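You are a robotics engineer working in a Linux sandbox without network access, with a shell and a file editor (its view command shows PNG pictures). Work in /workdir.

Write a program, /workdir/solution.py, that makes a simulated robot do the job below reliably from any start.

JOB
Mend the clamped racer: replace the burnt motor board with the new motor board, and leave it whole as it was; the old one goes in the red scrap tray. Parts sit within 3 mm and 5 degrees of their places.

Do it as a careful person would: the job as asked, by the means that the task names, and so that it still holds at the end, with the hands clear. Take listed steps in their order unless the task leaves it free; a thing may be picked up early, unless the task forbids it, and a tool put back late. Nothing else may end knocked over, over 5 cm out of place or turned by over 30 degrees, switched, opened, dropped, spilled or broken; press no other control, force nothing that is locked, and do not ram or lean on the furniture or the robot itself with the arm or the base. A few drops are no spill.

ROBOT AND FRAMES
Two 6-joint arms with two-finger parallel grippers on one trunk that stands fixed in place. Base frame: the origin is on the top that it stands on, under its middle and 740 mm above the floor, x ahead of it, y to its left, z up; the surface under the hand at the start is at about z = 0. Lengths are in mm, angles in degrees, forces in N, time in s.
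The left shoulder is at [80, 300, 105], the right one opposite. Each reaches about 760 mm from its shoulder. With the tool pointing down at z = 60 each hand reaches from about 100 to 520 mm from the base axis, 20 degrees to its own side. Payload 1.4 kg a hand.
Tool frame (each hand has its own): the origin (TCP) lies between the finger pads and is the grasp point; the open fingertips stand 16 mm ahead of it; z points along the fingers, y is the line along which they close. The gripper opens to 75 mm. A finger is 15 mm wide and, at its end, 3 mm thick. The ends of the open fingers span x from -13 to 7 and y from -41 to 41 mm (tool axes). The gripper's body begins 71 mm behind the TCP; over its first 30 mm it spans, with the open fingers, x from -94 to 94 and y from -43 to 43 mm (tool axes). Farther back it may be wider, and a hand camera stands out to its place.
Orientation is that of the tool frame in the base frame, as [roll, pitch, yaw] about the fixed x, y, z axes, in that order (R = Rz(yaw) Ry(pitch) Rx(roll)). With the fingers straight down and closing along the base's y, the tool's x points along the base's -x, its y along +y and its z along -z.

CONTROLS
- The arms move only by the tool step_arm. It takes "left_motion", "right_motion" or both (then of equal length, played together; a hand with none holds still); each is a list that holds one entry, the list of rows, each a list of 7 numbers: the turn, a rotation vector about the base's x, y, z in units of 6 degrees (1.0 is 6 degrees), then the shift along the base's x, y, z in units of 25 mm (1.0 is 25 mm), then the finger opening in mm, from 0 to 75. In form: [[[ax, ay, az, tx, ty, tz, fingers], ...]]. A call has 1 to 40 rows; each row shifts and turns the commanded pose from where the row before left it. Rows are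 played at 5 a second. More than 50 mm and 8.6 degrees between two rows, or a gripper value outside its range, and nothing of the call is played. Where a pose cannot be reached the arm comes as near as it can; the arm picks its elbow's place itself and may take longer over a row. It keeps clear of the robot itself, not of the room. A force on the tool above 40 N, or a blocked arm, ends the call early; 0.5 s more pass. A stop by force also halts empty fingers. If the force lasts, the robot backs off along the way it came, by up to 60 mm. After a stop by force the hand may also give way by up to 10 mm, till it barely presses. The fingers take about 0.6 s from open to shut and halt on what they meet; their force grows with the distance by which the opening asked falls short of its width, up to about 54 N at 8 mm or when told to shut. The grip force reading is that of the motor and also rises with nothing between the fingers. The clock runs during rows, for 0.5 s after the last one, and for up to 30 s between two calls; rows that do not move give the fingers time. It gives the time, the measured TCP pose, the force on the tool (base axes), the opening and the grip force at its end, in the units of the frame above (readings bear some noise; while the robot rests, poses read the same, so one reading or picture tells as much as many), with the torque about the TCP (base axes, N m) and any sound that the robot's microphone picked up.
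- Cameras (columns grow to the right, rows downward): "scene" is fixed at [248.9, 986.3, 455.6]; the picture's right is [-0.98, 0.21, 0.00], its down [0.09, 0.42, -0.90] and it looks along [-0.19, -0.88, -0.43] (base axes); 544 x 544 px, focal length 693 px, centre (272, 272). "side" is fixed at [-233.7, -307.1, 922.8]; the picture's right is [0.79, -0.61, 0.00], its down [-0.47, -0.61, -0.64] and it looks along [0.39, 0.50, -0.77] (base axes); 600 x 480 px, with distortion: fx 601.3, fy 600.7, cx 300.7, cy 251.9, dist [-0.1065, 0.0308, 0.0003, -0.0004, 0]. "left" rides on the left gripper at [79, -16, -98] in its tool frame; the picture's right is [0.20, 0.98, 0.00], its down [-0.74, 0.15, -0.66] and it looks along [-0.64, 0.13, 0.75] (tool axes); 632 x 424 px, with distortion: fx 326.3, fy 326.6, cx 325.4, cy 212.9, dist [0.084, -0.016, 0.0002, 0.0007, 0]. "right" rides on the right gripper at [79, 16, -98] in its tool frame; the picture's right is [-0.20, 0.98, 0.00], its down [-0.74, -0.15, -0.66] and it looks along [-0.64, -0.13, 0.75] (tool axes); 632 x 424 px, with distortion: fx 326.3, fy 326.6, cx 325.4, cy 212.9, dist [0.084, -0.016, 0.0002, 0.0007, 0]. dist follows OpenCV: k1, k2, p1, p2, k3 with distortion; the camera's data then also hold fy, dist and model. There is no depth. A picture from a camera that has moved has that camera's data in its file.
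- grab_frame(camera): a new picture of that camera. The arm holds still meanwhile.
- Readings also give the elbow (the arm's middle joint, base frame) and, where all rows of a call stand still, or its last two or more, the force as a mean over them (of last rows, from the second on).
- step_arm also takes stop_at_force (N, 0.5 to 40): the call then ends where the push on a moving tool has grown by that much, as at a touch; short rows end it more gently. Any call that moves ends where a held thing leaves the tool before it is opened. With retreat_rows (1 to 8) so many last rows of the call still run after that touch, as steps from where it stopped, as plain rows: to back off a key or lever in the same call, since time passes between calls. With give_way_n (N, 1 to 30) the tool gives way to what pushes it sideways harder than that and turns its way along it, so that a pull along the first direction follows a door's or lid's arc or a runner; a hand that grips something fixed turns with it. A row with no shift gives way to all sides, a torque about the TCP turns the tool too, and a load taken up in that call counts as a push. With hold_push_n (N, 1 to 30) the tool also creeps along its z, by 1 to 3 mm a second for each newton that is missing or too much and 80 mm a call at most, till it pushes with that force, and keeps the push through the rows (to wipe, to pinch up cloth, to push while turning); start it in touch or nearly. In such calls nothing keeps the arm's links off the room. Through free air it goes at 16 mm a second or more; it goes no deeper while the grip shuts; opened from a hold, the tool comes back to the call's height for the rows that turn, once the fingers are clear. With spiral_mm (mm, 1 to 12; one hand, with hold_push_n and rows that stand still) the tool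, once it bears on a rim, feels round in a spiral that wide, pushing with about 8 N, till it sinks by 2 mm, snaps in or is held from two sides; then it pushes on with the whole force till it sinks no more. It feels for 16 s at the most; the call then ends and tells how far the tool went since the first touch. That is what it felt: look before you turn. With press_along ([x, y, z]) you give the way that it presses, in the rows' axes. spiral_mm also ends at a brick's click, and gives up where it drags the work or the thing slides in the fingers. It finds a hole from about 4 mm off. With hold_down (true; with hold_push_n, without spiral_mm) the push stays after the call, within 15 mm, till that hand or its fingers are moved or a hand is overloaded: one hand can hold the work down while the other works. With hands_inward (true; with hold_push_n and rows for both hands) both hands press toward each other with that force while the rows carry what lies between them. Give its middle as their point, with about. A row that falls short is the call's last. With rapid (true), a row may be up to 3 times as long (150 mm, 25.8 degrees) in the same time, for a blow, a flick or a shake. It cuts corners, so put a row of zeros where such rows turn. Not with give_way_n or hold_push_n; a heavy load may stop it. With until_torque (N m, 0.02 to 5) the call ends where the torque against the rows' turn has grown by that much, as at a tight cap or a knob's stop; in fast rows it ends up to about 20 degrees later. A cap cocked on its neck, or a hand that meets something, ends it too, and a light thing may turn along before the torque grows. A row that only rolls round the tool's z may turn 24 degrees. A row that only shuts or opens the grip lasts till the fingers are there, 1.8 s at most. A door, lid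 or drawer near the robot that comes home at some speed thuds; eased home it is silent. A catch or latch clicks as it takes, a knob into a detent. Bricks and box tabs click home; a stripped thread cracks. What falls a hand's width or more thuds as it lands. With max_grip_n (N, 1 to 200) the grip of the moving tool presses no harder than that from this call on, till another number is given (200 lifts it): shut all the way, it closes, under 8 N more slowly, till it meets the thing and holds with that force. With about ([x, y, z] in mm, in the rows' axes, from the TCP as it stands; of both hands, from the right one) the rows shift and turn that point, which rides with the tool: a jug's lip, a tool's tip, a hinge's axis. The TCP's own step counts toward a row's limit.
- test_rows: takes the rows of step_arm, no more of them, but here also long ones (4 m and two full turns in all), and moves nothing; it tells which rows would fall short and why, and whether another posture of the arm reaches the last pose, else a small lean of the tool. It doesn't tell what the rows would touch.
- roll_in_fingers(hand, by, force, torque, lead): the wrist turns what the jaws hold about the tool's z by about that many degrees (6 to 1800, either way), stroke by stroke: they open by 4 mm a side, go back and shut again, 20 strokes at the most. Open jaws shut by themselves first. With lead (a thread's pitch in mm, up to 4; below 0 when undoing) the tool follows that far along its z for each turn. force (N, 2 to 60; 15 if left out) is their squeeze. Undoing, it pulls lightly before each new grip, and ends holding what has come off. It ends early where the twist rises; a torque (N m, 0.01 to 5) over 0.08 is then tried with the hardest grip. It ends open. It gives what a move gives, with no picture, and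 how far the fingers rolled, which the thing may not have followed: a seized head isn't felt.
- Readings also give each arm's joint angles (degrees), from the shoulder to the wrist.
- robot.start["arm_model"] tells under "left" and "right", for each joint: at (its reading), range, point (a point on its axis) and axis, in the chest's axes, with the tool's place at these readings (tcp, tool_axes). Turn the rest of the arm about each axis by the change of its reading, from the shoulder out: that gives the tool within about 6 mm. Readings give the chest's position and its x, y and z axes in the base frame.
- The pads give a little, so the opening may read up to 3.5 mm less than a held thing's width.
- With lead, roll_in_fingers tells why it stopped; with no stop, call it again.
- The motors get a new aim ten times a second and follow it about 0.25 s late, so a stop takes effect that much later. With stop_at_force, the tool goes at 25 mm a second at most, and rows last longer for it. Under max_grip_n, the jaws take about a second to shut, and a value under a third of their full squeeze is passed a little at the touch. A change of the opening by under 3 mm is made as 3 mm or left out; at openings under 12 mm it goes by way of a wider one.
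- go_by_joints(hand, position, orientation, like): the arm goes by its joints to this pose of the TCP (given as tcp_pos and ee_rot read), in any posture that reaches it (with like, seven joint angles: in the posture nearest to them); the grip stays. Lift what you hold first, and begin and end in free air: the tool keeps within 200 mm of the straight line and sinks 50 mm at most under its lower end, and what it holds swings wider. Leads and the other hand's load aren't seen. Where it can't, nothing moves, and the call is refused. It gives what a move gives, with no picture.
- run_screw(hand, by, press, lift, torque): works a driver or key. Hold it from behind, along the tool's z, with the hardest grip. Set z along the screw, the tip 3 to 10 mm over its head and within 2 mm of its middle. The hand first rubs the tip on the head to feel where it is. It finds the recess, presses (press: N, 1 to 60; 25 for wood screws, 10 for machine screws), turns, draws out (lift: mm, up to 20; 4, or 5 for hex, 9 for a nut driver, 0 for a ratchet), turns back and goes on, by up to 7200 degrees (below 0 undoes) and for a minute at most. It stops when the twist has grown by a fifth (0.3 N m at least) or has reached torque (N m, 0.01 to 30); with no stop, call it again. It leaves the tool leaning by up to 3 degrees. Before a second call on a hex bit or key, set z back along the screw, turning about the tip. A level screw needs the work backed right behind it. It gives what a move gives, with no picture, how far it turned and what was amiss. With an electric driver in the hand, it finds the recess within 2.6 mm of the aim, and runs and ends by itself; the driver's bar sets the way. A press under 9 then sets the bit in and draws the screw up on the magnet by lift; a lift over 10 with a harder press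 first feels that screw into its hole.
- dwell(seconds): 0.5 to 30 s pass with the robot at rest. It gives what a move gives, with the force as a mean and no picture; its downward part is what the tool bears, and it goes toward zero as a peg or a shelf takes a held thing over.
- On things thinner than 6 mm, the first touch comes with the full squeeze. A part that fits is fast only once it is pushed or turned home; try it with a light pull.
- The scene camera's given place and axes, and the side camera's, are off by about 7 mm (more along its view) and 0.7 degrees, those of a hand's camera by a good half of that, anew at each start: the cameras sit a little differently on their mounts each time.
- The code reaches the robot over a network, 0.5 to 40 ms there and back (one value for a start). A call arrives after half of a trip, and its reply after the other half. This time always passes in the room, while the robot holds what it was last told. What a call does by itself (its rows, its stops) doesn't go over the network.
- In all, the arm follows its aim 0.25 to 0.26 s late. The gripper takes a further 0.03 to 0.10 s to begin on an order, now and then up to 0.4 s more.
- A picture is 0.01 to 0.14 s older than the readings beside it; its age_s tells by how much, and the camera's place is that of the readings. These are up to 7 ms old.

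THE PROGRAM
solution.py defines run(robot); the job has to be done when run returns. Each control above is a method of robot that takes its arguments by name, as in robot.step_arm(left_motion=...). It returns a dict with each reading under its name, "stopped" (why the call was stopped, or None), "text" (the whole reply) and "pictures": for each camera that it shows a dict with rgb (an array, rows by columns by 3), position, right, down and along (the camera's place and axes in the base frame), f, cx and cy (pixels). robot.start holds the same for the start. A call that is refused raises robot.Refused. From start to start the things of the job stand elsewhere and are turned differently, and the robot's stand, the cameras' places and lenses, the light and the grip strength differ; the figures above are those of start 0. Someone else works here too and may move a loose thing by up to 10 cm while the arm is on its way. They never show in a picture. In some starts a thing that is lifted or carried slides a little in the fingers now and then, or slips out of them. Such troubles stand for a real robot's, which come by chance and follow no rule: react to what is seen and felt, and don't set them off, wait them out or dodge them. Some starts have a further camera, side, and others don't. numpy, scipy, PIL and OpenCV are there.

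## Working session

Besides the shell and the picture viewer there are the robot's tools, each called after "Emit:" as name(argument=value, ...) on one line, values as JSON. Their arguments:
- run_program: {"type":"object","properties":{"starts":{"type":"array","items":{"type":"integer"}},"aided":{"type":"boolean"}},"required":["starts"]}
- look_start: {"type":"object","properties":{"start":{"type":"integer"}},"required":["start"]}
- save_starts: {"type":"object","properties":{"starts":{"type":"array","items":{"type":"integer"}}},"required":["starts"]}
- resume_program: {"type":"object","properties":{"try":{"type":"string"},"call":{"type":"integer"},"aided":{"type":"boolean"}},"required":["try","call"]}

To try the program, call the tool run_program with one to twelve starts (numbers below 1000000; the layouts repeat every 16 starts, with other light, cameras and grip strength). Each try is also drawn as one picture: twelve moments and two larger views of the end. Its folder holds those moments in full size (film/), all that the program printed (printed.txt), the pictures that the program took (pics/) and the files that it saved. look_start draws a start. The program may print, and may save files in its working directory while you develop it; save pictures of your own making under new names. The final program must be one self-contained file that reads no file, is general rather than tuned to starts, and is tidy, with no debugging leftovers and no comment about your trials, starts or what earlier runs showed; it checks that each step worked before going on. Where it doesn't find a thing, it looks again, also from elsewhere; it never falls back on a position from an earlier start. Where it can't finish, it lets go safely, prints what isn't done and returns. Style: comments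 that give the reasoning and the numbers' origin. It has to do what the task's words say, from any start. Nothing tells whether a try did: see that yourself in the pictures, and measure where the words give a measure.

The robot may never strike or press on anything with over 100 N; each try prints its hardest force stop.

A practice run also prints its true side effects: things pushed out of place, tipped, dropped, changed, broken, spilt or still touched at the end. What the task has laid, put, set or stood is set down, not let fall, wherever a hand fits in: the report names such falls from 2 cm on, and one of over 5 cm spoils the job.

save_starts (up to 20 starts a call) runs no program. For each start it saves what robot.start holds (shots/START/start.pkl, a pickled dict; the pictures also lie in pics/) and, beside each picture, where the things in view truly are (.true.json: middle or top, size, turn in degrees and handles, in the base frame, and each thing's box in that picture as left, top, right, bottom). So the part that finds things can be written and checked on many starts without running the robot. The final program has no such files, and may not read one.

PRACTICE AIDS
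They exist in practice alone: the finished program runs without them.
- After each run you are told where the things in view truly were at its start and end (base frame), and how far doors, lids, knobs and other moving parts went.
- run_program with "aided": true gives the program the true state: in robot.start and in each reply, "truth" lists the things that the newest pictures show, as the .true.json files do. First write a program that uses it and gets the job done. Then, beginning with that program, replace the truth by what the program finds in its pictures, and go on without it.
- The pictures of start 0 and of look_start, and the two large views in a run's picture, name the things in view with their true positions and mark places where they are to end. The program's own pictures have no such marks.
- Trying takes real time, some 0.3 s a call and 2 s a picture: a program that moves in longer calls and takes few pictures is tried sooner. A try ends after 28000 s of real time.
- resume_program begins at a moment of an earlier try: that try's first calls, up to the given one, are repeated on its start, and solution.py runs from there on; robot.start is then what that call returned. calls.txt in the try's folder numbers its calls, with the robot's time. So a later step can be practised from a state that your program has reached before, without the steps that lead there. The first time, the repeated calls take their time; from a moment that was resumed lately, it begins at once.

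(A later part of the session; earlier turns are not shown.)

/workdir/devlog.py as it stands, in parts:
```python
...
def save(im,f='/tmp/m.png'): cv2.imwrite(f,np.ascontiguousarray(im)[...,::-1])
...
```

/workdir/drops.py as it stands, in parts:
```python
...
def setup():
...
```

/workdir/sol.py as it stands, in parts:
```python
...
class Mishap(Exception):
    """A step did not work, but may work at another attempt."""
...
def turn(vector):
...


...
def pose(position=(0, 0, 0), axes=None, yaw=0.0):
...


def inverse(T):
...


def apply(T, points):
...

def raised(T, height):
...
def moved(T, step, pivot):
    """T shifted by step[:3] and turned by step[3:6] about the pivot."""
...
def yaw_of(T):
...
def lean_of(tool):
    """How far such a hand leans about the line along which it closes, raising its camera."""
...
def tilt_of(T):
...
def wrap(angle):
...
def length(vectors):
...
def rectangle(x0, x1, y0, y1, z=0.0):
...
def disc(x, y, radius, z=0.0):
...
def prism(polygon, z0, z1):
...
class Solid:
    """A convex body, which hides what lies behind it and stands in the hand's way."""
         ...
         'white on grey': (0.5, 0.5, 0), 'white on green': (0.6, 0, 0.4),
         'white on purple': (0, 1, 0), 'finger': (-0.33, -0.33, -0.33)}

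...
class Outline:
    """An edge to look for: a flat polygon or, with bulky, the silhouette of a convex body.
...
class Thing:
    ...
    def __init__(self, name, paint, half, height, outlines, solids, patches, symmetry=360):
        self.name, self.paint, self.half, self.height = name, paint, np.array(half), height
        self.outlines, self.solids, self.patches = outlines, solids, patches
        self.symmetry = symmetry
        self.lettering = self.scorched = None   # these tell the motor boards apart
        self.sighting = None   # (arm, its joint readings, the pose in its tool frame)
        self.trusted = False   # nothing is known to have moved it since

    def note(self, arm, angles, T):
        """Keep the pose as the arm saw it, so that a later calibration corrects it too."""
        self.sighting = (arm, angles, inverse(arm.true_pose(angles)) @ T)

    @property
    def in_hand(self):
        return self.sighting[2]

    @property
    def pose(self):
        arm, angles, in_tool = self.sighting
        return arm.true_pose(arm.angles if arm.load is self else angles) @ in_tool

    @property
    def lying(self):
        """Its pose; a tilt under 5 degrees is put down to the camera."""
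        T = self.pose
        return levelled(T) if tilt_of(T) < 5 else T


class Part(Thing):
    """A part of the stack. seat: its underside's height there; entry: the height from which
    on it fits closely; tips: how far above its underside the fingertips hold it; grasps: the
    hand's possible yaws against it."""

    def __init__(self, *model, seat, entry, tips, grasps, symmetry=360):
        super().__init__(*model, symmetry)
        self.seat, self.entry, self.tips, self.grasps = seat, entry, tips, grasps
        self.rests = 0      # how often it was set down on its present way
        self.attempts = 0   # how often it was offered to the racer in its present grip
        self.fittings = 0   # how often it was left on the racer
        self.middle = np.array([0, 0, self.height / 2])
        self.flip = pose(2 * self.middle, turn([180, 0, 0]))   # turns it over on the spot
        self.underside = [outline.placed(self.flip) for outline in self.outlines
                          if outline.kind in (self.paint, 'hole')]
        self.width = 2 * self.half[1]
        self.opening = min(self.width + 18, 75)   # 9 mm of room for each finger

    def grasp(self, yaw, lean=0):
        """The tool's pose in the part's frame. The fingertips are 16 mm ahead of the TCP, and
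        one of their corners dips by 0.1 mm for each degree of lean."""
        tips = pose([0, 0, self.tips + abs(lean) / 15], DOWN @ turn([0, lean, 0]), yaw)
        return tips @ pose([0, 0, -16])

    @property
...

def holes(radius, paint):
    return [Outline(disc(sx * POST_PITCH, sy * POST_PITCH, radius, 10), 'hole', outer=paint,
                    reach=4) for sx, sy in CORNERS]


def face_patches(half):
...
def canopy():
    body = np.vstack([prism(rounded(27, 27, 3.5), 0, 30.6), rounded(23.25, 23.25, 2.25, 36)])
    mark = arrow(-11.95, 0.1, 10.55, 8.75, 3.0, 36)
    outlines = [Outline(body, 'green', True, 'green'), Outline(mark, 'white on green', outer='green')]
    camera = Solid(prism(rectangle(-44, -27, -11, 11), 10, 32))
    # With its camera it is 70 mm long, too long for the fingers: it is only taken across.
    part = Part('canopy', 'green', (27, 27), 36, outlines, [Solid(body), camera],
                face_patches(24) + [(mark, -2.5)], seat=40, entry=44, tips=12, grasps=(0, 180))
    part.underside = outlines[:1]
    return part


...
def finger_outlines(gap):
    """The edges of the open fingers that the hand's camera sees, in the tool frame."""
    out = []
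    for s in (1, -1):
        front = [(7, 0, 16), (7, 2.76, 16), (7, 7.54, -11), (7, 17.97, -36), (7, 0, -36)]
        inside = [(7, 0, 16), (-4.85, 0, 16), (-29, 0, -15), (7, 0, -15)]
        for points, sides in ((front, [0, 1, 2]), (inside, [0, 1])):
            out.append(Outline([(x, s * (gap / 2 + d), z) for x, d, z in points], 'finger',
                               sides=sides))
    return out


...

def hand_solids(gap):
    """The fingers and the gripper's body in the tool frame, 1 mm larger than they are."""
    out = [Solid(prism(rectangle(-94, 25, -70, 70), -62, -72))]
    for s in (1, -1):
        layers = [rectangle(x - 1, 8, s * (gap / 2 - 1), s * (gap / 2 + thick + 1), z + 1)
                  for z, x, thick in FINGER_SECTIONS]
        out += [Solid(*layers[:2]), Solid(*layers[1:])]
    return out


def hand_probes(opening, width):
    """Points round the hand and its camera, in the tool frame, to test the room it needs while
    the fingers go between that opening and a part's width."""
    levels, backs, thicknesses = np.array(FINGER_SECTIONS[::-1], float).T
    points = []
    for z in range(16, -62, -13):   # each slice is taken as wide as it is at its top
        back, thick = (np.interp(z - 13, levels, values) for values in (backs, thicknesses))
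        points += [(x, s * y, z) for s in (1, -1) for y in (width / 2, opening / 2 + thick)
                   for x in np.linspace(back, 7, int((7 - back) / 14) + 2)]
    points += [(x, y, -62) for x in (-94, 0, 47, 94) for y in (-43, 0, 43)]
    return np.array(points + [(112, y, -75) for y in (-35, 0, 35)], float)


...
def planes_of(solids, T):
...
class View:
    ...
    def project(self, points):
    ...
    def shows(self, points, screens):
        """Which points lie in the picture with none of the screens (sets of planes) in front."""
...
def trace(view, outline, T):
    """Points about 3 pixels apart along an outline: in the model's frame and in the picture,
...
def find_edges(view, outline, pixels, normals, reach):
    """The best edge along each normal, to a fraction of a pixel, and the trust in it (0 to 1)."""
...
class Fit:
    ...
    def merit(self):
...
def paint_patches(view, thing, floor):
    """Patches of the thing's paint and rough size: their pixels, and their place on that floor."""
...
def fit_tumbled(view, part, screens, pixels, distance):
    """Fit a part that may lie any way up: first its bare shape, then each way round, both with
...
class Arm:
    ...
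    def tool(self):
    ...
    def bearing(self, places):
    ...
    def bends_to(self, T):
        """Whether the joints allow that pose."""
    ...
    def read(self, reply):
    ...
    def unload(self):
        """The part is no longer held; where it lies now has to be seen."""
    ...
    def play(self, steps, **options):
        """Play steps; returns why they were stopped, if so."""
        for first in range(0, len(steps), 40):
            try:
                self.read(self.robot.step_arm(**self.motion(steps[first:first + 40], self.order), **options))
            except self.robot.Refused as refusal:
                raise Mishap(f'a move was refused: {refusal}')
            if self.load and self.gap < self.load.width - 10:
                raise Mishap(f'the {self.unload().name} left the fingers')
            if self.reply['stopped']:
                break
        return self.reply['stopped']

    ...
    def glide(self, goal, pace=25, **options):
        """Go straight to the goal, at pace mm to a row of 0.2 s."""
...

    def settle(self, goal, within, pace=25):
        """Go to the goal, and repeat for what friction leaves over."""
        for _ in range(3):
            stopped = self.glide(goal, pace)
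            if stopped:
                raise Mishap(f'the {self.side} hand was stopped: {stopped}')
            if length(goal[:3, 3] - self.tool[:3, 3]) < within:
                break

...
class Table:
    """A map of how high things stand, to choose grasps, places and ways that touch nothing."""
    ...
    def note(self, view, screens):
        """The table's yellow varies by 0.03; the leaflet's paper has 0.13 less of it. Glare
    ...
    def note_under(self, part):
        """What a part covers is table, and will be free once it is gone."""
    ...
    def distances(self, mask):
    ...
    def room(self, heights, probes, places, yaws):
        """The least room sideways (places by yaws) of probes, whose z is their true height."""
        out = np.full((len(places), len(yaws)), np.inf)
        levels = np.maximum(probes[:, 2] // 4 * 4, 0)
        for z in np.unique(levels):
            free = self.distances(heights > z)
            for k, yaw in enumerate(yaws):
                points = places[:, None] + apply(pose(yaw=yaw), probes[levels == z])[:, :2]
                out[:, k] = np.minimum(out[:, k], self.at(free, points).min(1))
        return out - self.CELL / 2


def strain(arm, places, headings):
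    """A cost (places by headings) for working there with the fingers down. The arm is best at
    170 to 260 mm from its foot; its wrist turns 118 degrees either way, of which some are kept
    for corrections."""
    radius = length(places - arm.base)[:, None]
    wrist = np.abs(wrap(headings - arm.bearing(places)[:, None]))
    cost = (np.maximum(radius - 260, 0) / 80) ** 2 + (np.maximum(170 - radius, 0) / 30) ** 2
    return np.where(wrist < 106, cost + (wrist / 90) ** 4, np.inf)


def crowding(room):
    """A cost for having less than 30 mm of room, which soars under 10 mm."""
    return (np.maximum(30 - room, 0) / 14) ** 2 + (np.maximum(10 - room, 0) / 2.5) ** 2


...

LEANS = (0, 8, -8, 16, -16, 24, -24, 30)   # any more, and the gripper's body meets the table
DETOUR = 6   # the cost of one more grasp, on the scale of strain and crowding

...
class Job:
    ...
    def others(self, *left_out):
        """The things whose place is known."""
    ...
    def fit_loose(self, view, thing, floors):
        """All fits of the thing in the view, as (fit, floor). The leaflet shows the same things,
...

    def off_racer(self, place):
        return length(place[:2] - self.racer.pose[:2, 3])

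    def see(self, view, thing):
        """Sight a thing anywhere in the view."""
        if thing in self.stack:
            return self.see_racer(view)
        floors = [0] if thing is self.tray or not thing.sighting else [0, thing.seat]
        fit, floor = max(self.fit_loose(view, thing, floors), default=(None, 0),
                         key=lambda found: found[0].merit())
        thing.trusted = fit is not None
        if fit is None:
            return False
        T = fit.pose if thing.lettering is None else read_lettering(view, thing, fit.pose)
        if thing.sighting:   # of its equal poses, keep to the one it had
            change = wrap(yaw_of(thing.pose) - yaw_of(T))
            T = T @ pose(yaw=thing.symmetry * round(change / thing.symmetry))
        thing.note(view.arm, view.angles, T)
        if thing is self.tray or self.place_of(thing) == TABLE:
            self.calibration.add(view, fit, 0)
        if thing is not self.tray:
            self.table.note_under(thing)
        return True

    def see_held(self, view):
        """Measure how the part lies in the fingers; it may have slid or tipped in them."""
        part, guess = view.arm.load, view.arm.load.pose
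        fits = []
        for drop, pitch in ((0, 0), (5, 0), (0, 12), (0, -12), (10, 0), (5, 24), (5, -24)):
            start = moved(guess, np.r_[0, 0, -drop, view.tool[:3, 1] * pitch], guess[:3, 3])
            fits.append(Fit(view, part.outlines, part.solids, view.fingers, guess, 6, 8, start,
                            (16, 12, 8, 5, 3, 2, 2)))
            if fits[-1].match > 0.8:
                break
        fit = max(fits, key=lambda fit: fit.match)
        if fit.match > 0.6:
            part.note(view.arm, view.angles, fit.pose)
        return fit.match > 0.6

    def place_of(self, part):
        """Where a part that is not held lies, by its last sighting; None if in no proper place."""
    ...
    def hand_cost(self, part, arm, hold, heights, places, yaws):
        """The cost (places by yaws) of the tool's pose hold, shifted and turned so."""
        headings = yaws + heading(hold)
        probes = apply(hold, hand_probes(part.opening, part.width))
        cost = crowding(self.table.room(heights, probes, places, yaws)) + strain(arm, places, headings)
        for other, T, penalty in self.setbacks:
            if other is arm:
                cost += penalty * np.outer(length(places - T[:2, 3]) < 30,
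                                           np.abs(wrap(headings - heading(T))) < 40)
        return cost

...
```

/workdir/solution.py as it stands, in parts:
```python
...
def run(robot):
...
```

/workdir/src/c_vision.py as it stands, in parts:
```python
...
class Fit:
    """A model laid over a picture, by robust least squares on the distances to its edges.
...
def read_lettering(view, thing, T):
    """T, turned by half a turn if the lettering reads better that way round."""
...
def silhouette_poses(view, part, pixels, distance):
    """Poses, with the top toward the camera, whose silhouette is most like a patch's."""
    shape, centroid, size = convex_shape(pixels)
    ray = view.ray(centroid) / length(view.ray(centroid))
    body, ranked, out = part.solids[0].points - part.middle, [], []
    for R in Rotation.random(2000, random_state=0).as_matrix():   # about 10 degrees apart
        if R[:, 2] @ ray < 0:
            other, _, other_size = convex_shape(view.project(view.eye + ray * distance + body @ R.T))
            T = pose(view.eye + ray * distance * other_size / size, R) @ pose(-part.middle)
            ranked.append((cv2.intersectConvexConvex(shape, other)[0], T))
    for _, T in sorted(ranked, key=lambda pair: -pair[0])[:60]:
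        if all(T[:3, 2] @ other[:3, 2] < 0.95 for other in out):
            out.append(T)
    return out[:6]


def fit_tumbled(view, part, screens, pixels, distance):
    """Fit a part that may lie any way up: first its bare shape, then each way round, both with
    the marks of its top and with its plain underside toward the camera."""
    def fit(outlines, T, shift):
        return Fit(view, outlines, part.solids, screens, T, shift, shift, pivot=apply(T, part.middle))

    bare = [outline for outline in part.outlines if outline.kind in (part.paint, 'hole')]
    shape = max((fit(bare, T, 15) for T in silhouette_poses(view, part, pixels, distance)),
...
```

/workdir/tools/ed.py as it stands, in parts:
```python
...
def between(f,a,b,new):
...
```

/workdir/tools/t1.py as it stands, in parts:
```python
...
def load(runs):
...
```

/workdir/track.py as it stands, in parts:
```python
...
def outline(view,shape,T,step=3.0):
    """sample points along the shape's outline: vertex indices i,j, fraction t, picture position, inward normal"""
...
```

View /tmp/m.png

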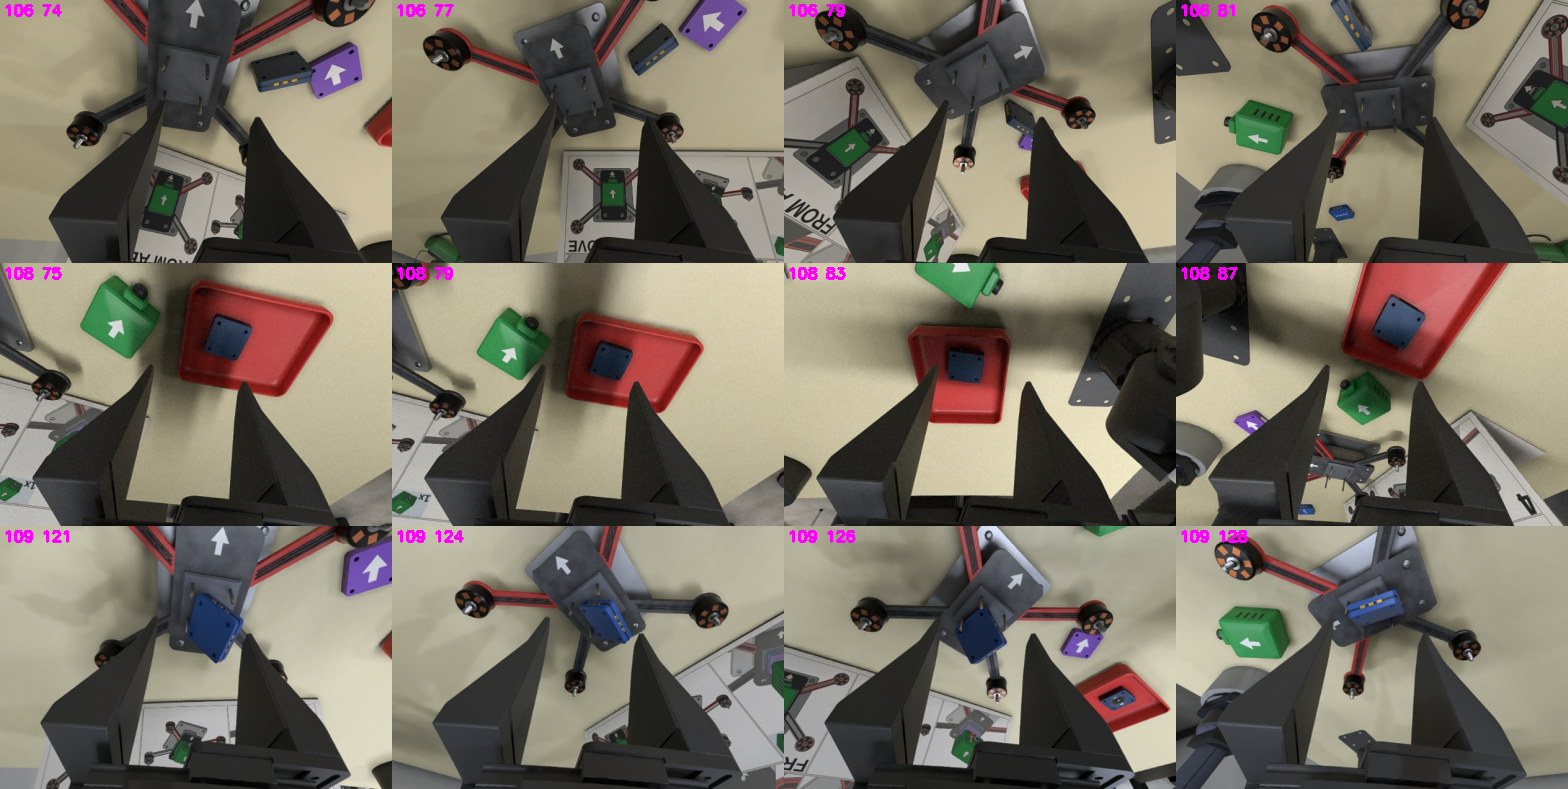

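```bash
cd /workdir; cat > /tmp/a.py <<'EOF'
from tools.off import *
job,view=setup('028_start106'); arm=job.arms[0]; arm.offsets=np.zeros(6)
print(arm.limits.T)
for lean in (48,40,-40,-46):
    print('lean',lean,' wrist:',list(range(-135,136,15)))
    for r in (150,200,250,300,350,400,450):
        s=''
        for w in range(-135,136,15):
            T=pose([arm.base[0]+r,arm.base[1],30],DOWN@turn([0,lean,0]),w)
            ok=arm.bends_to(T) and arm.bends_to(raised(T,70))
            s+=' #' if ok else ' .'
        print(r,s, round(lean_of(T)))
for r in ('028_start106','028_start108'):
    job,view=setup(r); n={'6':74,'8':75}[r[-1]]; v=view(n)
    px={'6':[(275,72),(283,68),(295,78)],'8':[(228,337-263),(222,330-263)]}[r[-1]]
    for x,y in px:
        c=cv2.blur(v.rgb,(5,5))[int(y/.62),int(x/.62)]; print(r,c,cv2.cvtColor(c.reshape(1,1,3),cv2.COLOR_RGB2HSV).ravel()*[1,100,1])
EOF
python - < /tmp/a.py
```

```text
[[-146.  -86.    4.  -86.    4. -116.]
 [ 171.  116.  173.   86.  176.  116.]]
lean 48  wrist: [-135, -120, -105, -90, -75, -60, -45, -30, -15, 0, 15, 30, 45, 60, 75, 90, 105, 120, 135]
150  # # # # . . . . . . . . . . . # # # # 48
200  # # # # . . . . . . . . . . . # # # # 48
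250  # # # # . . . . . . . . . . . # # # # 48
300  # # # # . . . . . . . . . . . # # # # 48
350  . # # # . . . . . . . . . . . # # # . 48
400  . # # . . . . . . . . . . . . . # # . 48
450  . # # . . . . . . . . . . . . . # # . 48
lean 40  wrist: [-135, -120, -105, -90, -75, -60, -45, -30, -15, 0, 15, 30, 45, 60, 75, 90, 105, 120, 135]
150  # # # # # . . . . . . . . . # # # # # 40
200  # # # # # . . . . . . . . . # # # # # 40
250  # # # # # . . . . . . . . . # # # # # 40
300  # # # # . . . . . . . . . . . # # # # 40
350  . # # # . . . . . . . . . . . # # # . 40
400  . # # # . . . . . . . . . . . # # # . 40
450  . # # . . . . . . . . . . . . . # # . 40
lean -40  wrist: [-135, -120, -105, -90, -75, -60, -45, -30, -15, 0, 15, 30, 45, 60, 75, 90, 105, 120, 135]
150  . . . . # # # # # # # # # # # . . . . -40
200  . . . # # # # # # # # # # # # # . . . -40
250  . . . # # # # # # # # # # # # # . . . -40
300  . . . # # # # # # # # # # # # # . . . -40
350  . . . # # # # # # # # # # # # # . . . -40
400  . . . # # # # # # # # # # # # # . . . -40
450  . . . . # # # # # # # # # # # . . . . -40
lean -46  wrist: [-135, -120, -105, -90, -75, -60, -45, -30, -15, 0, 15, 30, 45, 60, 75, 90, 105, 120, 135]
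150  . . . . . # # # # # # # # # . . . . . -46
200  . . . . # # # # # # # # # # # . . . . -46
250  . . . . # # # # # # # # # # # . . . . -46
300  . . . # # # # # # # # # # # # # . . . -46
350  . . . # # # # # # # # # # # # # . . . -46
400  . . . . # # # # # # # # # # # . . . . -46
450  . . . . # # # # # # # # # # # . . . . -46
028_start106 [35.6 38.1 39.3] [199.8   9.5  39.3]
028_start106 [37.5 40.1 40.8] [192.7   8.2  40.8]
028_start106 [80.1 80.8 78.7] [81.4  2.6 80.8]
028_start108 [32.6 45.7 66.7] [217.   51.1  66.7]
028_start108 [43.8 55.8 76.1] [217.6  42.5  76.1]
```

```bash
cd /workdir; cat > /tmp/a.py <<'EOF'
from tools.off import *
job,view=setup('028_start106'); arm=job.arms[0]; arm.offsets=np.zeros(6)
for z in (20,45,90):
  print('z',z,[ (r,max([l for l in range(-10,50,2) if arm.bends_to(pose([arm.base[0]+r,arm.base[1],z],DOWN@turn([0,l,0]),0))],default=None)) for r in (120,150,200,250,300,350,400)])
# rule check
for lean in (16,24,32,40,48,-24,-32,-40,-48):
    print('lean',lean)
    for r in (160,220,280,340):
        s=''
        for w in range(0,140,5):
            T=pose([arm.base[0]+r,arm.base[1],25],DOWN@turn([0,lean,0]),w)
            ok=arm.bends_to(T) and arm.bends_to(raised(T,30))
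            rule=(w-0.4*lean*np.sin(np.radians(w))<106) and lean*np.cos(np.radians(w))<20-r/25-abs(lean)/5
            s+={(1,1):'#',(1,0):'o',(0,1):'X',(0,0):'.'}[(int(ok),int(rule))]
        print('  ',r,s)
EOF
python - < /tmp/a.py; grep -h " grasp" runs/02[5-7]*/log.txt | awk '{print $5}' | sort | uniq -c
```

```text
z 20 [(120, 48), (150, 48), (200, 44), (250, 36), (300, 26), (350, 18), (400, 10)]
z 45 [(120, 48), (150, 48), (200, 38), (250, 30), (300, 22), (350, 16), (400, 8)]
z 90 [(120, 32), (150, 30), (200, 24), (250, 20), (300, 14), (350, 8), (400, 2)]
lean 16
   160 oooooooooo#############ooooo
   220 ooooooooooooo##########ooooo
   280 oooooooooooooo#########oooo.
   340 oooooooooooooooo#######ooo..
lean 24
   160 oooooooooooooo#########ooooo
   220 ooooooooooooooo########ooooo
   280 ooooooooooooooooo######ooooo
   340 ..........oooooooo#####oooo.
lean 32
   160 oooooooooooooooo########oooo
   220 ooooooooooooooooo#######oooo
   280 .........ooooooooo######oooo
   340 .............oooooo#####ooo.
lean 40
   160 ooooooooooooooooo#######oooo
   220 ........oooooooooo######oooo
   280 ............oooooo######oooo
   340 ...............oooo#####ooo.
lean 48
   160 .......ooooooooooo#######ooo
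   220 ............oooooo#######ooo
   280 ..............ooooo######ooo
   340 ................ooo######oo.
lean -24
   160 ####################oo......
   220 ####################oo......
   280 ####################oo......
   340 ###################oooo.....
lean -32
   160 ###################o........
   220 ###################oo.......
   280 ###################oo.......
   340 ###################ooo......
lean -40
   160 ##################..........
   220 ##################o.........
   280 ##################oo........
   340 ##################oo........
lean -48
   160 ###############XXX..........
   220 #################X..........
   280 ##################o.........
   340 ##################o.........
     16 -16
      3 -24
      7 -8
    207 0
      1 16
      6 24
      2 30
      3 8
```

```bash
cd /workdir; cat > /tmp/a.py <<'EOF'
from tools.tumble import *
run(['028_start101','028_start103','028_start116','028_start115'],3)
im=cv2.imread('/tmp/m.png'); cv2.imwrite('/tmp/m.png',cv2.resize(im,None,fx=1.2,fy=1.2,interpolation=cv2.INTER_CUBIC))
EOF
python - < /tmp/a.py
```

```text
101 43 [224.1 153.2  14.3] up [-0.01, -0.05, -1.0] low -5 0.92/87 2 0.5s
101 47 [229.2 153.2  11.8] up [0.95, 0.1, -0.31] low -35 0.78/69 1 0.4s
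101 51 [227.2 162.2   3.3] up [-0.14, -0.12, -0.98] low -20 0.70/33 2 0.6s
103 42 -
103 46 [98.5 31.6  8.4] up [0.03, -1.0, -0.04] low -20 0.82/71 2 0.7s
103 51 -
116 145 [218.4 247.8 -22.8] up [0.54, -0.67, 0.51] low -63 0.45/39 1 0.2s
116 149 [239.1 220.8 -86.8] up [-0.75, 0.66, 0.05] low -124 0.56/23 1 0.3s
116 152 [200.3 224.2  17. ] up [0.06, -0.04, -1.0] low -3 0.92/117 1 0.4s
115 168 [310.9  91.3  26.5] up [-0.0, 1.0, 0.06] low -2 0.94/74 2 0.7s
115 172 [316.4 107.1  25.8] up [-0.73, -0.66, 0.15] low -13 0.58/39 1 0.3s
115 176 [316.7  92.7  22.8] up [0.01, 1.0, 0.02] low -5 0.89/56 1 0.4s
```

View /tmp/m.png

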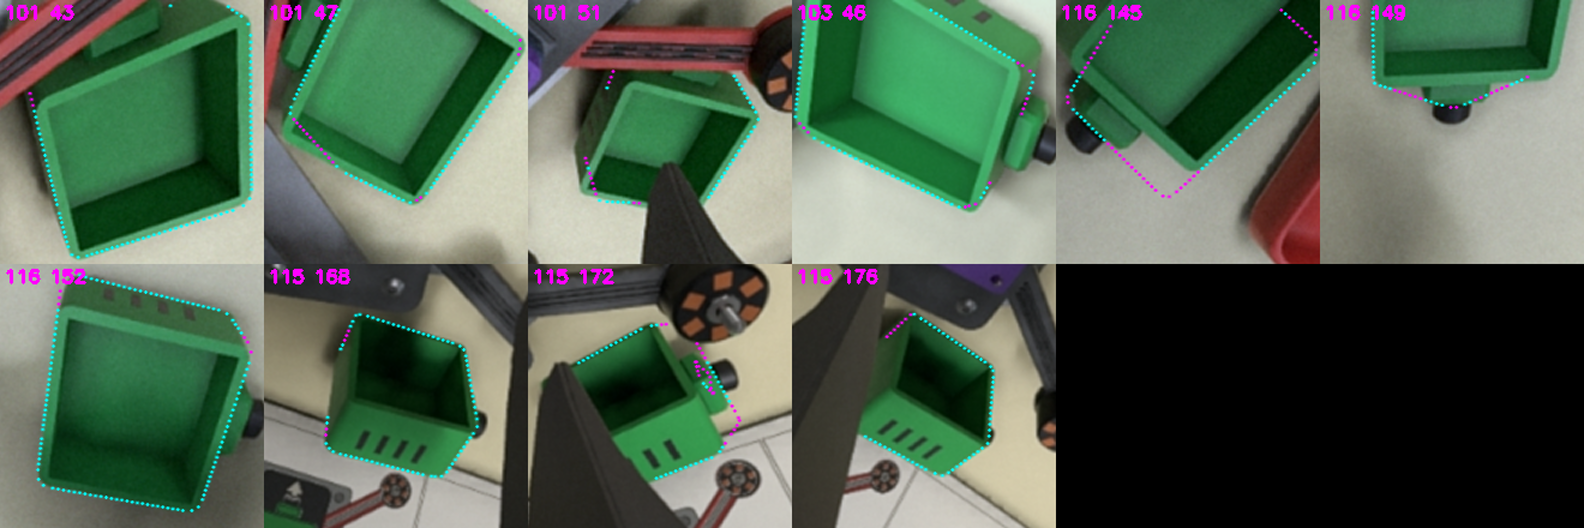

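```bash
cd /workdir; cat > /tmp/a.py <<'EOF'
from tools.off import *
import glob
from scipy.optimize import minimize
data=[]
for d in sorted(glob.glob('/workdir/runs/027_*'))[:6]:
    r=d.split('/')[-1]; job,view=setup(r); L=open(d+'/log.txt').read()
    for n in re.findall(r'see#(\d+) canopy \[',L):
        v=view(int(n)); f=job.fit_loose(v,job.canopy,[0])
        if f:
            f=max(f,key=lambda x:x[0].merit())[0]
            if f.match>0.88 and f.amount>150: data.append((v,f.pose))
for r,n in (('028_start101',43),('028_start116',152)):
    job,view=setup(r); v=view(n); fs=[fit_tumbled(v,job.canopy,v.fingers,px,length(p-v.eye)) for px,p in paint_patches(v,job.canopy,0)]
    data.append((v,max(fs,key=Fit.merit).pose))
print(len(data))
body=job.canopy.solids[0]
def nub(p):
    a,b,c,d=p; return prism(rectangle(-a,-27,-b,b),c,d)
def score(p):
    o=Outline(nub(p),'green',True,'green'); s=0;t=0
    for v,T in data:
        P,px,n,sh=trace(v,o,T); ok=v.shows(apply(T,P),v.fingers+planes_of([body],T))
        if ok.any():
            tg,w=find_edges(v,o,px[ok],n[ok],5); s+=(w*np.exp(-length(tg-px[ok])**2/2)*sh[ok]).sum(); t+=sh[ok].sum()
    return s,t
p=np.array([35,11,10,32.])
for it in range(3):
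    for k in range(4):
        c=[(score(p+np.eye(4)[k]*d)[0],d) for d in np.arange(-4,4.1,0.5)]; p[k]+=max(c)[1]
    print(p,score(p))
ims=[]
for v,T in data[::max(1,len(data)//8)][:8]+data[-2:]:
    im=cv2.resize(v.rgb.clip(0,255).astype(np.uint8),None,fx=3,fy=3,interpolation=cv2.INTER_CUBIC)
    P,px,n,sh=trace(v,Outline(nub(p),'green',True),T)
    for u in px: cv2.circle(im,tuple(((u+.5)*3).astype(int).tolist()),1,(255,0,255),-1)
    u=(v.project(apply(T,[-33,0,21]))*3).astype(int).clip(130,[1766,1142]); ims.append(im[u[1]-130:u[1]+130,u[0]-130:u[0]+130])
while len(ims)%5: ims.append(ims[0]*0)
devlog.save(np.vstack([np.hstack(ims[k:k+5]) for k in range(0,len(ims),5)]))
EOF
python - < /tmp/a.py
```

```text
8
[33. 10.  6. 30.] (np.float64(54.723169936813605), np.float64(367.0))
[34.  10.   6.5 26. ] (np.float64(96.84888383904996), np.float64(362.0))
[34.  10.5  6.5 26. ] (np.float64(102.43362797480549), np.float64(373.0))
```

View /tmp/m.png

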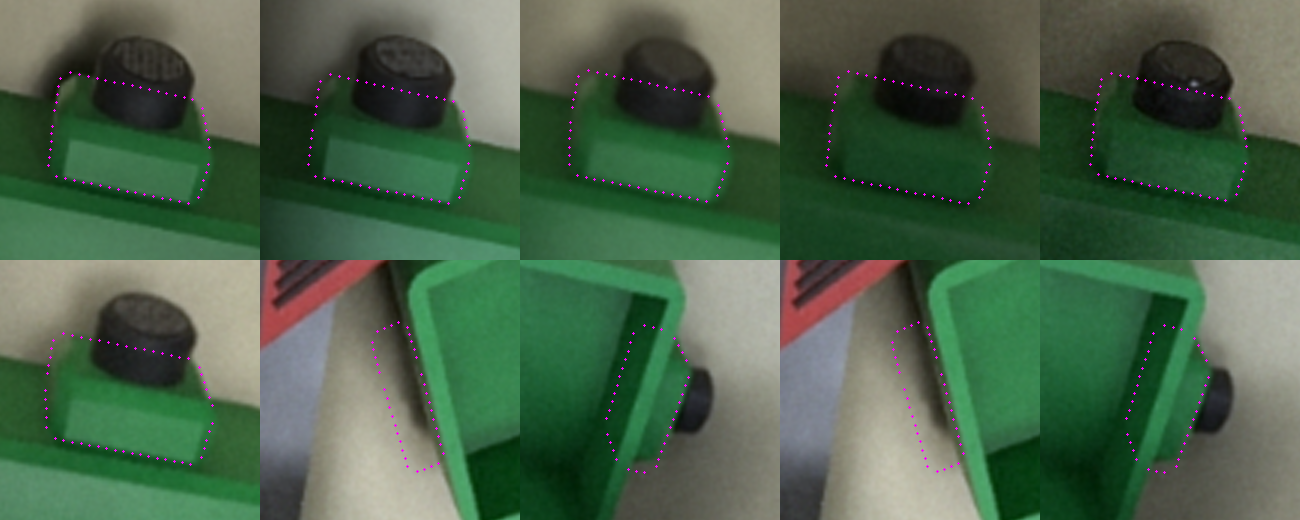

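```bash
cd /workdir; python - <<'EOF'
s=open('/tmp/a.py').read()
s=s.replace("(('028_start101',43),('028_start116',152))","(('028_start115',168),('028_start116',152))")
s=s.replace("a,b,c,d=p; return prism(rectangle(-a,-27,-b,b),c,d)","a,b,c,d=p; return apply(pose([0,0,c],turn([0,-90,0])),prism(disc(0,0,b),34,a))")
s=s.replace("o=Outline(nub(p),'green',True,'green')","o=Outline(nub(p),'finger',True)").replace("p=np.array([35,11,10,32.])","p=np.array([41,6.5,17,0.])").replace("range(4):","range(3):")
open('/tmp/a.py','w').write(s)
EOF
python - < /tmp/a.py
```

```text
8
[42.   6.  16.5  0. ] (np.float64(114.78285396349625), np.float64(209.02008439122855))
[42.   6.  16.5  0. ] (np.float64(114.78285396349625), np.float64(209.02008439122855))
[42.   6.  16.5  0. ] (np.float64(114.78285396349625), np.float64(209.02008439122855))
```

View /tmp/m.png

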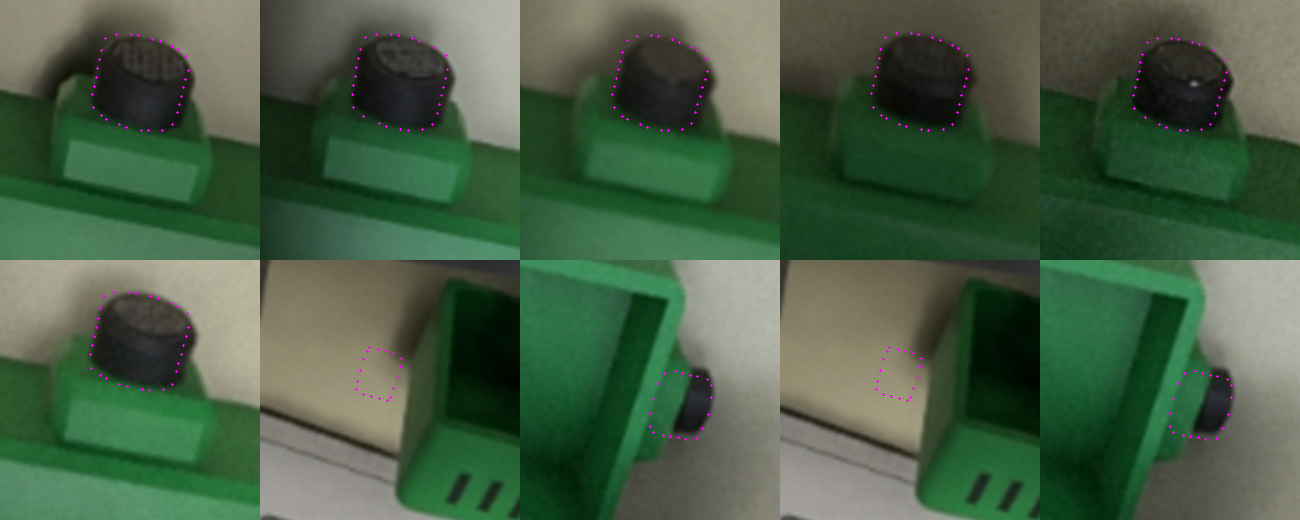

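```bash
cd /workdir; cat > /tmp/e.py <<'EOF'
from tools.ed import *
# ---- models
sub(B,"""        self.trusted = False   # nothing is known to have moved it since
""","""        self.trusted = False   # nothing is known to have moved it since
        self.fallen = False    # it once left the fingers, so it may lie any way up
""")
between(B,"    def grasp(self, yaw, lean=0):","def holes(",'''    @property
    def corners(self):
        return np.vstack([solid.points for solid in self.solids])

    def lowest(self, T):
        return apply(T, self.corners)[:, 2].min()

    def facing(self, eye, T):
        """The outlines to look for from there: with the marks of its top, or its underside's."""
        return self.outlines if (eye - apply(T, self.middle)) @ T[:3, 2] > 0 else self.underside

    def grasp(self, yaw, lean=0, roll=0):
        """The tool's pose in the part's frame; roll carries it round to another face. The
        fingertips are 16 mm ahead of the TCP, and a corner of theirs dips as the hand leans."""
        tips = pose([0, 0, self.tips + abs(lean) / 15], DOWN @ turn([0, lean, 0]), yaw)
        return moved(tips, np.r_[0, 0, 0, roll * tips[:3, 1]], self.middle) @ pose([0, 0, -16])

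    def holds(self, T, yaw):
        """(lean, tool pose in its frame) for the ways to take it from above as it lies at T."""
        roll = min((0, 90, -90, 180), key=lambda roll: (T @ self.grasp(yaw, 0, roll))[2, 2])
        holds = [(lean, self.grasp(yaw, lean, roll)) for lean in LEANS]
        T = raised(T, -min(self.lowest(T), 15))   # so low, it lies on the table
        return [(lean, hold) for lean, hold in holds
                if clears_table(T @ hold) and abs((T @ hold)[2, 1]) < 0.7]

    def headroom(self, hold):
        """How far the hand has to rise for its fingertips to be 8 mm above the part."""
        top = apply(self.lying, self.corners)[:, 2].max()
        return top + 8 - apply(self.lying @ hold, [0, 0, 16])[2]

    def resting(self, hold):
        """The pose, over the origin, in which the hand can set it down most nearly top up. A
        board on its edge only tips over at 13 degrees, so it may be let go 8 degrees askew."""
        axis = np.eye(3)[np.argmax(np.abs(hold[:3, 1]))]
        for roll in np.add.outer([0, 90, -90, 180], [0, 4, -4, 8, -8]).ravel():
            T = pose(axes=turn(axis * roll)) @ pose(-self.middle)
            T = raised(T, -self.lowest(T))
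            if clears_table(T @ hold):
                return T
        return np.eye(4)


''')
sub(B,"""    camera = Solid(prism(rectangle(-44, -27, -11, 11), 10, 32))
    # With its camera it is 70 mm long, too long for the fingers: it is only taken across.
    part = Part('canopy', 'green', (27, 27), 36, outlines, [Solid(body), camera],
                face_patches(24) + [(mark, -2.5)], seat=40, entry=44, tips=12, grasps=(0, 180))
    part.underside = outlines[:1]
""","""    mount = prism(rectangle(-34, -27, -10.5, 10.5), 6.5, 26.5)
    lens = apply(pose([0, 0, 16.5], turn([0, -90, 0])), prism(disc(0, 0, 6.3), 34, 42))
    solids = [Solid(body), Solid(mount), Solid(lens)]
    # With its camera it is 69 mm long, too long for the fingers: it is only taken across.
    part = Part('canopy', 'green', (27, 27), 36, outlines, solids,
                face_patches(24) + [(mark, -2.5)], seat=40, entry=44, tips=12, grasps=(0, 180))
    part.underside = [outlines[0], Outline(lens, 'black', True)]
""")
sub(B,"'finger': (-0.33","'black': (-0.33")
sub(B,"for x, d, z in points], 'finger',","for x, d, z in points], 'black',")
sub(B,"""

def hand_solids(gap):""","""
# The corners of the gripper's body and of its camera.
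BODY = np.array([(x, y, -62) for x in (-94, 0, 47, 94) for y in (-43, 0, 43)]
                + [(112, y, -75) for y in (-35, 0, 35)], float)
LEANS = range(-48, 49, 8)


def clears_table(tool):
    return tool[2, 2] < 0 and apply(tool, BODY)[:, 2].min() > 3


def hand_solids(gap):""")
sub(B,"""    points += [(x, y, -62) for x in (-94, 0, 47, 94) for y in (-43, 0, 43)]
    return np.array(points + [(112, y, -75) for y in (-35, 0, 35)], float)
""","""    return np.vstack([points, BODY])
""")
# ---- vision
sub(C,"""    body, ranked, out = part.solids[0].points - part.middle, [], []
""","""    body = np.vstack([solid.points for solid in part.solids[:2]]) - part.middle   # no lens
    ranked, out = [], []
""")
between(C,"def fit_tumbled(","zzzz" if 0 else "               key=Fit.merit)\n" ,"@@@")
s=open(C).read(); s=s[:s.index('def fit_tumbled(')] if 'def fit_tumbled(' in s else s[:s.index('@@@')]
s+='''def fit_part(view, part, screens, T, play, outlines=None):
    """Fit a part that lies within about play mm and degrees of T, whichever way up that is."""
    return Fit(view, outlines or part.facing(view.eye, T), part.solids, screens, T, play, play,
               pivot=apply(T, part.middle))


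def fit_tumbled(view, part, screens, pixels, distance):
    """Fit a part that may lie any way up: first its bare shape, then each way round."""
    bare = [outline for outline in part.outlines if outline.kind in (part.paint, 'hole')]
    shape = max((fit_part(view, part, screens, T, 15, bare)
                 for T in silhouette_poses(view, part, pixels, distance)), key=Fit.merit)
    if shape.match < 0.5:
        return shape
    return max((fit_part(view, part, screens, shape.pose @ side @ pose(yaw=yaw), 6)
                for yaw in range(0, 360, 90) for side in (np.eye(4), part.flip)), key=Fit.merit)


'''
open(C,'w').write(s)
# ---- arm
sub(D,"""                raise Mishap(f'the {self.unload().name} left the fingers')
""","""                self.load.fallen = True
                raise Mishap(f'the {self.unload().name} left the fingers')
""")
sub(D,"""    def settle(self, goal, within, pace=25):""","""    def settle(self, goal, within, pace=25, **options):""")
sub(D,"""            stopped = self.glide(goal, pace)
""","""            stopped = self.glide(goal, pace, **options)
""")
# ---- table
sub(E,"""            free = self.distances(heights > z)
""","""            free = self.distances(heights > z)
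            free -= np.maximum(self.distances(heights <= z) - self.CELL, 0)
""")
sub(E,'''"""The least room sideways (places by yaws) of probes, whose z is their true height."""''',
'''"""The least room sideways (places by yaws) of probes, whose z is their true height. It
        is below 0 where one of them lies inside something."""''')
between(E,"def strain(","def crowding(",'''def strain(arm, places, headings, lean):
    """A cost (places by headings) for working there. The arm is best at 170 to 260 mm from its
    foot. Its wrist turns 118 degrees either way, of which some are kept for corrections, and a
    sideways lean shifts that range. The fingers lean toward the foot by 40 degrees at 150 mm
    from it and by 20 at 300 mm."""
    radius = length(places - arm.base)[:, None]
    wrist = np.abs(wrap(headings - arm.bearing(places)[:, None]))
    inward, sideways = lean * np.cos(np.radians(wrist)), lean * np.sin(np.radians(wrist))
    wrist = wrist - 0.45 * sideways
    cost = (np.maximum(radius - 260, 0) / 80) ** 2 + (np.maximum(170 - radius, 0) / 30) ** 2
    return np.where((wrist < 106) & (inward < 60 - radius / 7.5), cost + (wrist / 90) ** 4, np.inf)


''')
sub(E,'''    """A cost for having less than 30 mm of room, which soars under 10 mm."""
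    return (np.maximum(30 - room, 0) / 14) ** 2 + (np.maximum(10 - room, 0) / 2.5) ** 2
''','''    """A cost for having less than 30 mm of room, which soars under 10 mm. An overlap of more
    than a cell of the map is no error of rounding."""
    cost = (np.maximum(30 - room, 0) / 14) ** 2 + (np.maximum(10 - room, 0) / 2.5) ** 2
    return np.where(room > -Table.CELL, cost, np.inf)
''')
# ---- job
sub(F,"""LEANS = (0, 8, -8, 16, -16, 24, -24, 30)   # any more, and the gripper's body meets the table
""","")
sub(F,"""    def off_racer(self, place):""",'''    def fit_fallen(self, view, part):
        """The best fit of a part that may lie any way up, within 250 mm of its last place."""
        screens, last = self.screens(view, part), part.pose
        heights = self.table.heights(self.others(part))

        def plausible(fit):
            """It is not under the table, in the air, on the leaflet or the other motor board."""
            place = apply(fit.pose, part.middle)
            twins = [other for other in self.others(part, *self.stack) if other.paint == part.paint]
            return (fit.match > 0.8 and fit.amount > 40 and -10 < part.lowest(fit.pose) < POST_TOP + 10
                    and self.table.at(heights, place[None, None, :2]).item() < 80
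                    and all(length(twin.pose[:2, 3] - place[:2]) > 25 for twin in twins))

        fits = [fit for fit, _ in self.fit_loose(view, part, [0, part.seat])]
        fits += [fit_tumbled(view, part, screens, pixels, length(place - view.eye))
                 for pixels, place in paint_patches(view, part, 0)
                 if length(place[:2] - last[:2, 3]) < 250]
        # A plain underside looks the same each way round, so the last pose is favoured.
        near = fit_part(view, part, screens, last, 6)
        return max(filter(plausible, fits + [near]), default=None,
                   key=lambda fit: fit.merit() * (1.08 if fit is near else 1))

    def off_racer(self, place):''')
between(F,"        floors = [0] if thing is self.tray or not thing.sighting","    def see_held(",'''        if thing.fallen:
            fit = self.fit_fallen(view, thing)
        else:
            floors = [0] if thing is self.tray or not thing.sighting else [0, thing.seat]
            fit = max((fit for fit, _ in self.fit_loose(view, thing, floors)), default=None,
                      key=Fit.merit)
        thing.trusted = fit is not None
        if fit is None:
            return False
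        T = fit.pose
        if thing is self.burnt and tilt_of(T) > 100:   # scrap may lie either way up
            T = T @ thing.flip
        if thing is self.new and tilt_of(T) < 45:
            T = read_lettering(view, thing, T)
        if thing.sighting:   # of its equal poses, keep to the one it had
            change = yaw_of(inverse(T) @ thing.pose)
            T = T @ pose(yaw=thing.symmetry * round(change / thing.symmetry))
        thing.note(view.arm, view.angles, T)
        if thing is self.tray or (self.place_of(thing) == TABLE and not thing.fallen):
            self.calibration.add(view, fit, 0)
        if thing is not self.tray:
            self.table.note_under(thing)
        return True

''')
sub(F,"""            fits.append(Fit(view, part.outlines, part.solids, view.fingers, guess, 6, 8, start,
                            (16, 12, 8, 5, 3, 2, 2)))
""","""            fits.append(Fit(view, part.facing(view.eye, guess), part.solids, view.fingers, guess,
                            6, 8, start, (16, 12, 8, 5, 3, 2, 2)))
""")
sub(F,"""        cost = crowding(self.table.room(heights, probes, places, yaws)) + strain(arm, places, headings)
""","""        cost = (crowding(self.table.room(heights, probes, places, yaws))
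                + strain(arm, places, headings, lean_of(hold)))
""")
EOF
python - < /tmp/e.py; tail -30 src/c_vision.py; grep -n "fit_loose" src/*.py tools/*.py
```

```text
    body = np.vstack([solid.points for solid in part.solids[:2]]) - part.middle   # no lens
    ranked, out = [], []
    for R in Rotation.random(2000, random_state=0).as_matrix():   # about 10 degrees apart
        if R[:, 2] @ ray < 0:
            other, _, other_size = convex_shape(view.project(view.eye + ray * distance + body @ R.T))
            T = pose(view.eye + ray * distance * other_size / size, R) @ pose(-part.middle)
            ranked.append((cv2.intersectConvexConvex(shape, other)[0], T))
    for _, T in sorted(ranked, key=lambda pair: -pair[0])[:60]:
        if all(T[:3, 2] @ other[:3, 2] < 0.95 for other in out):
            out.append(T)
    return out[:6]


def fit_part(view, part, screens, T, play, outlines=None):
    """Fit a part that lies within about play mm and degrees of T, whichever way up that is."""
    return Fit(view, outlines or part.facing(view.eye, T), part.solids, screens, T, play, play,
               pivot=apply(T, part.middle))


def fit_tumbled(view, part, screens, pixels, distance):
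    """Fit a part that may lie any way up: first its bare shape, then each way round."""
    bare = [outline for outline in part.outlines if outline.kind in (part.paint, 'hole')]
    shape = max((fit_part(view, part, screens, T, 15, bare)
                 for T in silhouette_poses(view, part, pixels, distance)), key=Fit.merit)
    if shape.match < 0.5:
        return shape
    return max((fit_part(view, part, screens, shape.pose @ side @ pose(yaw=yaw), 6)
                for yaw in range(0, 360, 90) for side in (np.eye(4), part.flip)), key=Fit.merit)


src/f_job.py:93:    def fit_loose(self, view, thing, floors):
src/f_job.py:126:        fits = [fit for fit, _ in self.fit_loose(view, part, [0, part.seat])]
src/f_job.py:146:            fit = max((fit for fit, _ in self.fit_loose(view, thing, floors)), default=None,
src/f_job.py:264:            for top, _ in self.fit_loose(view, self.canopy, [self.canopy.seat]):
src/f_job.py:284:            found += [(fit.merit(), view) for fit, _ in self.fit_loose(view, thing, [0])]
```

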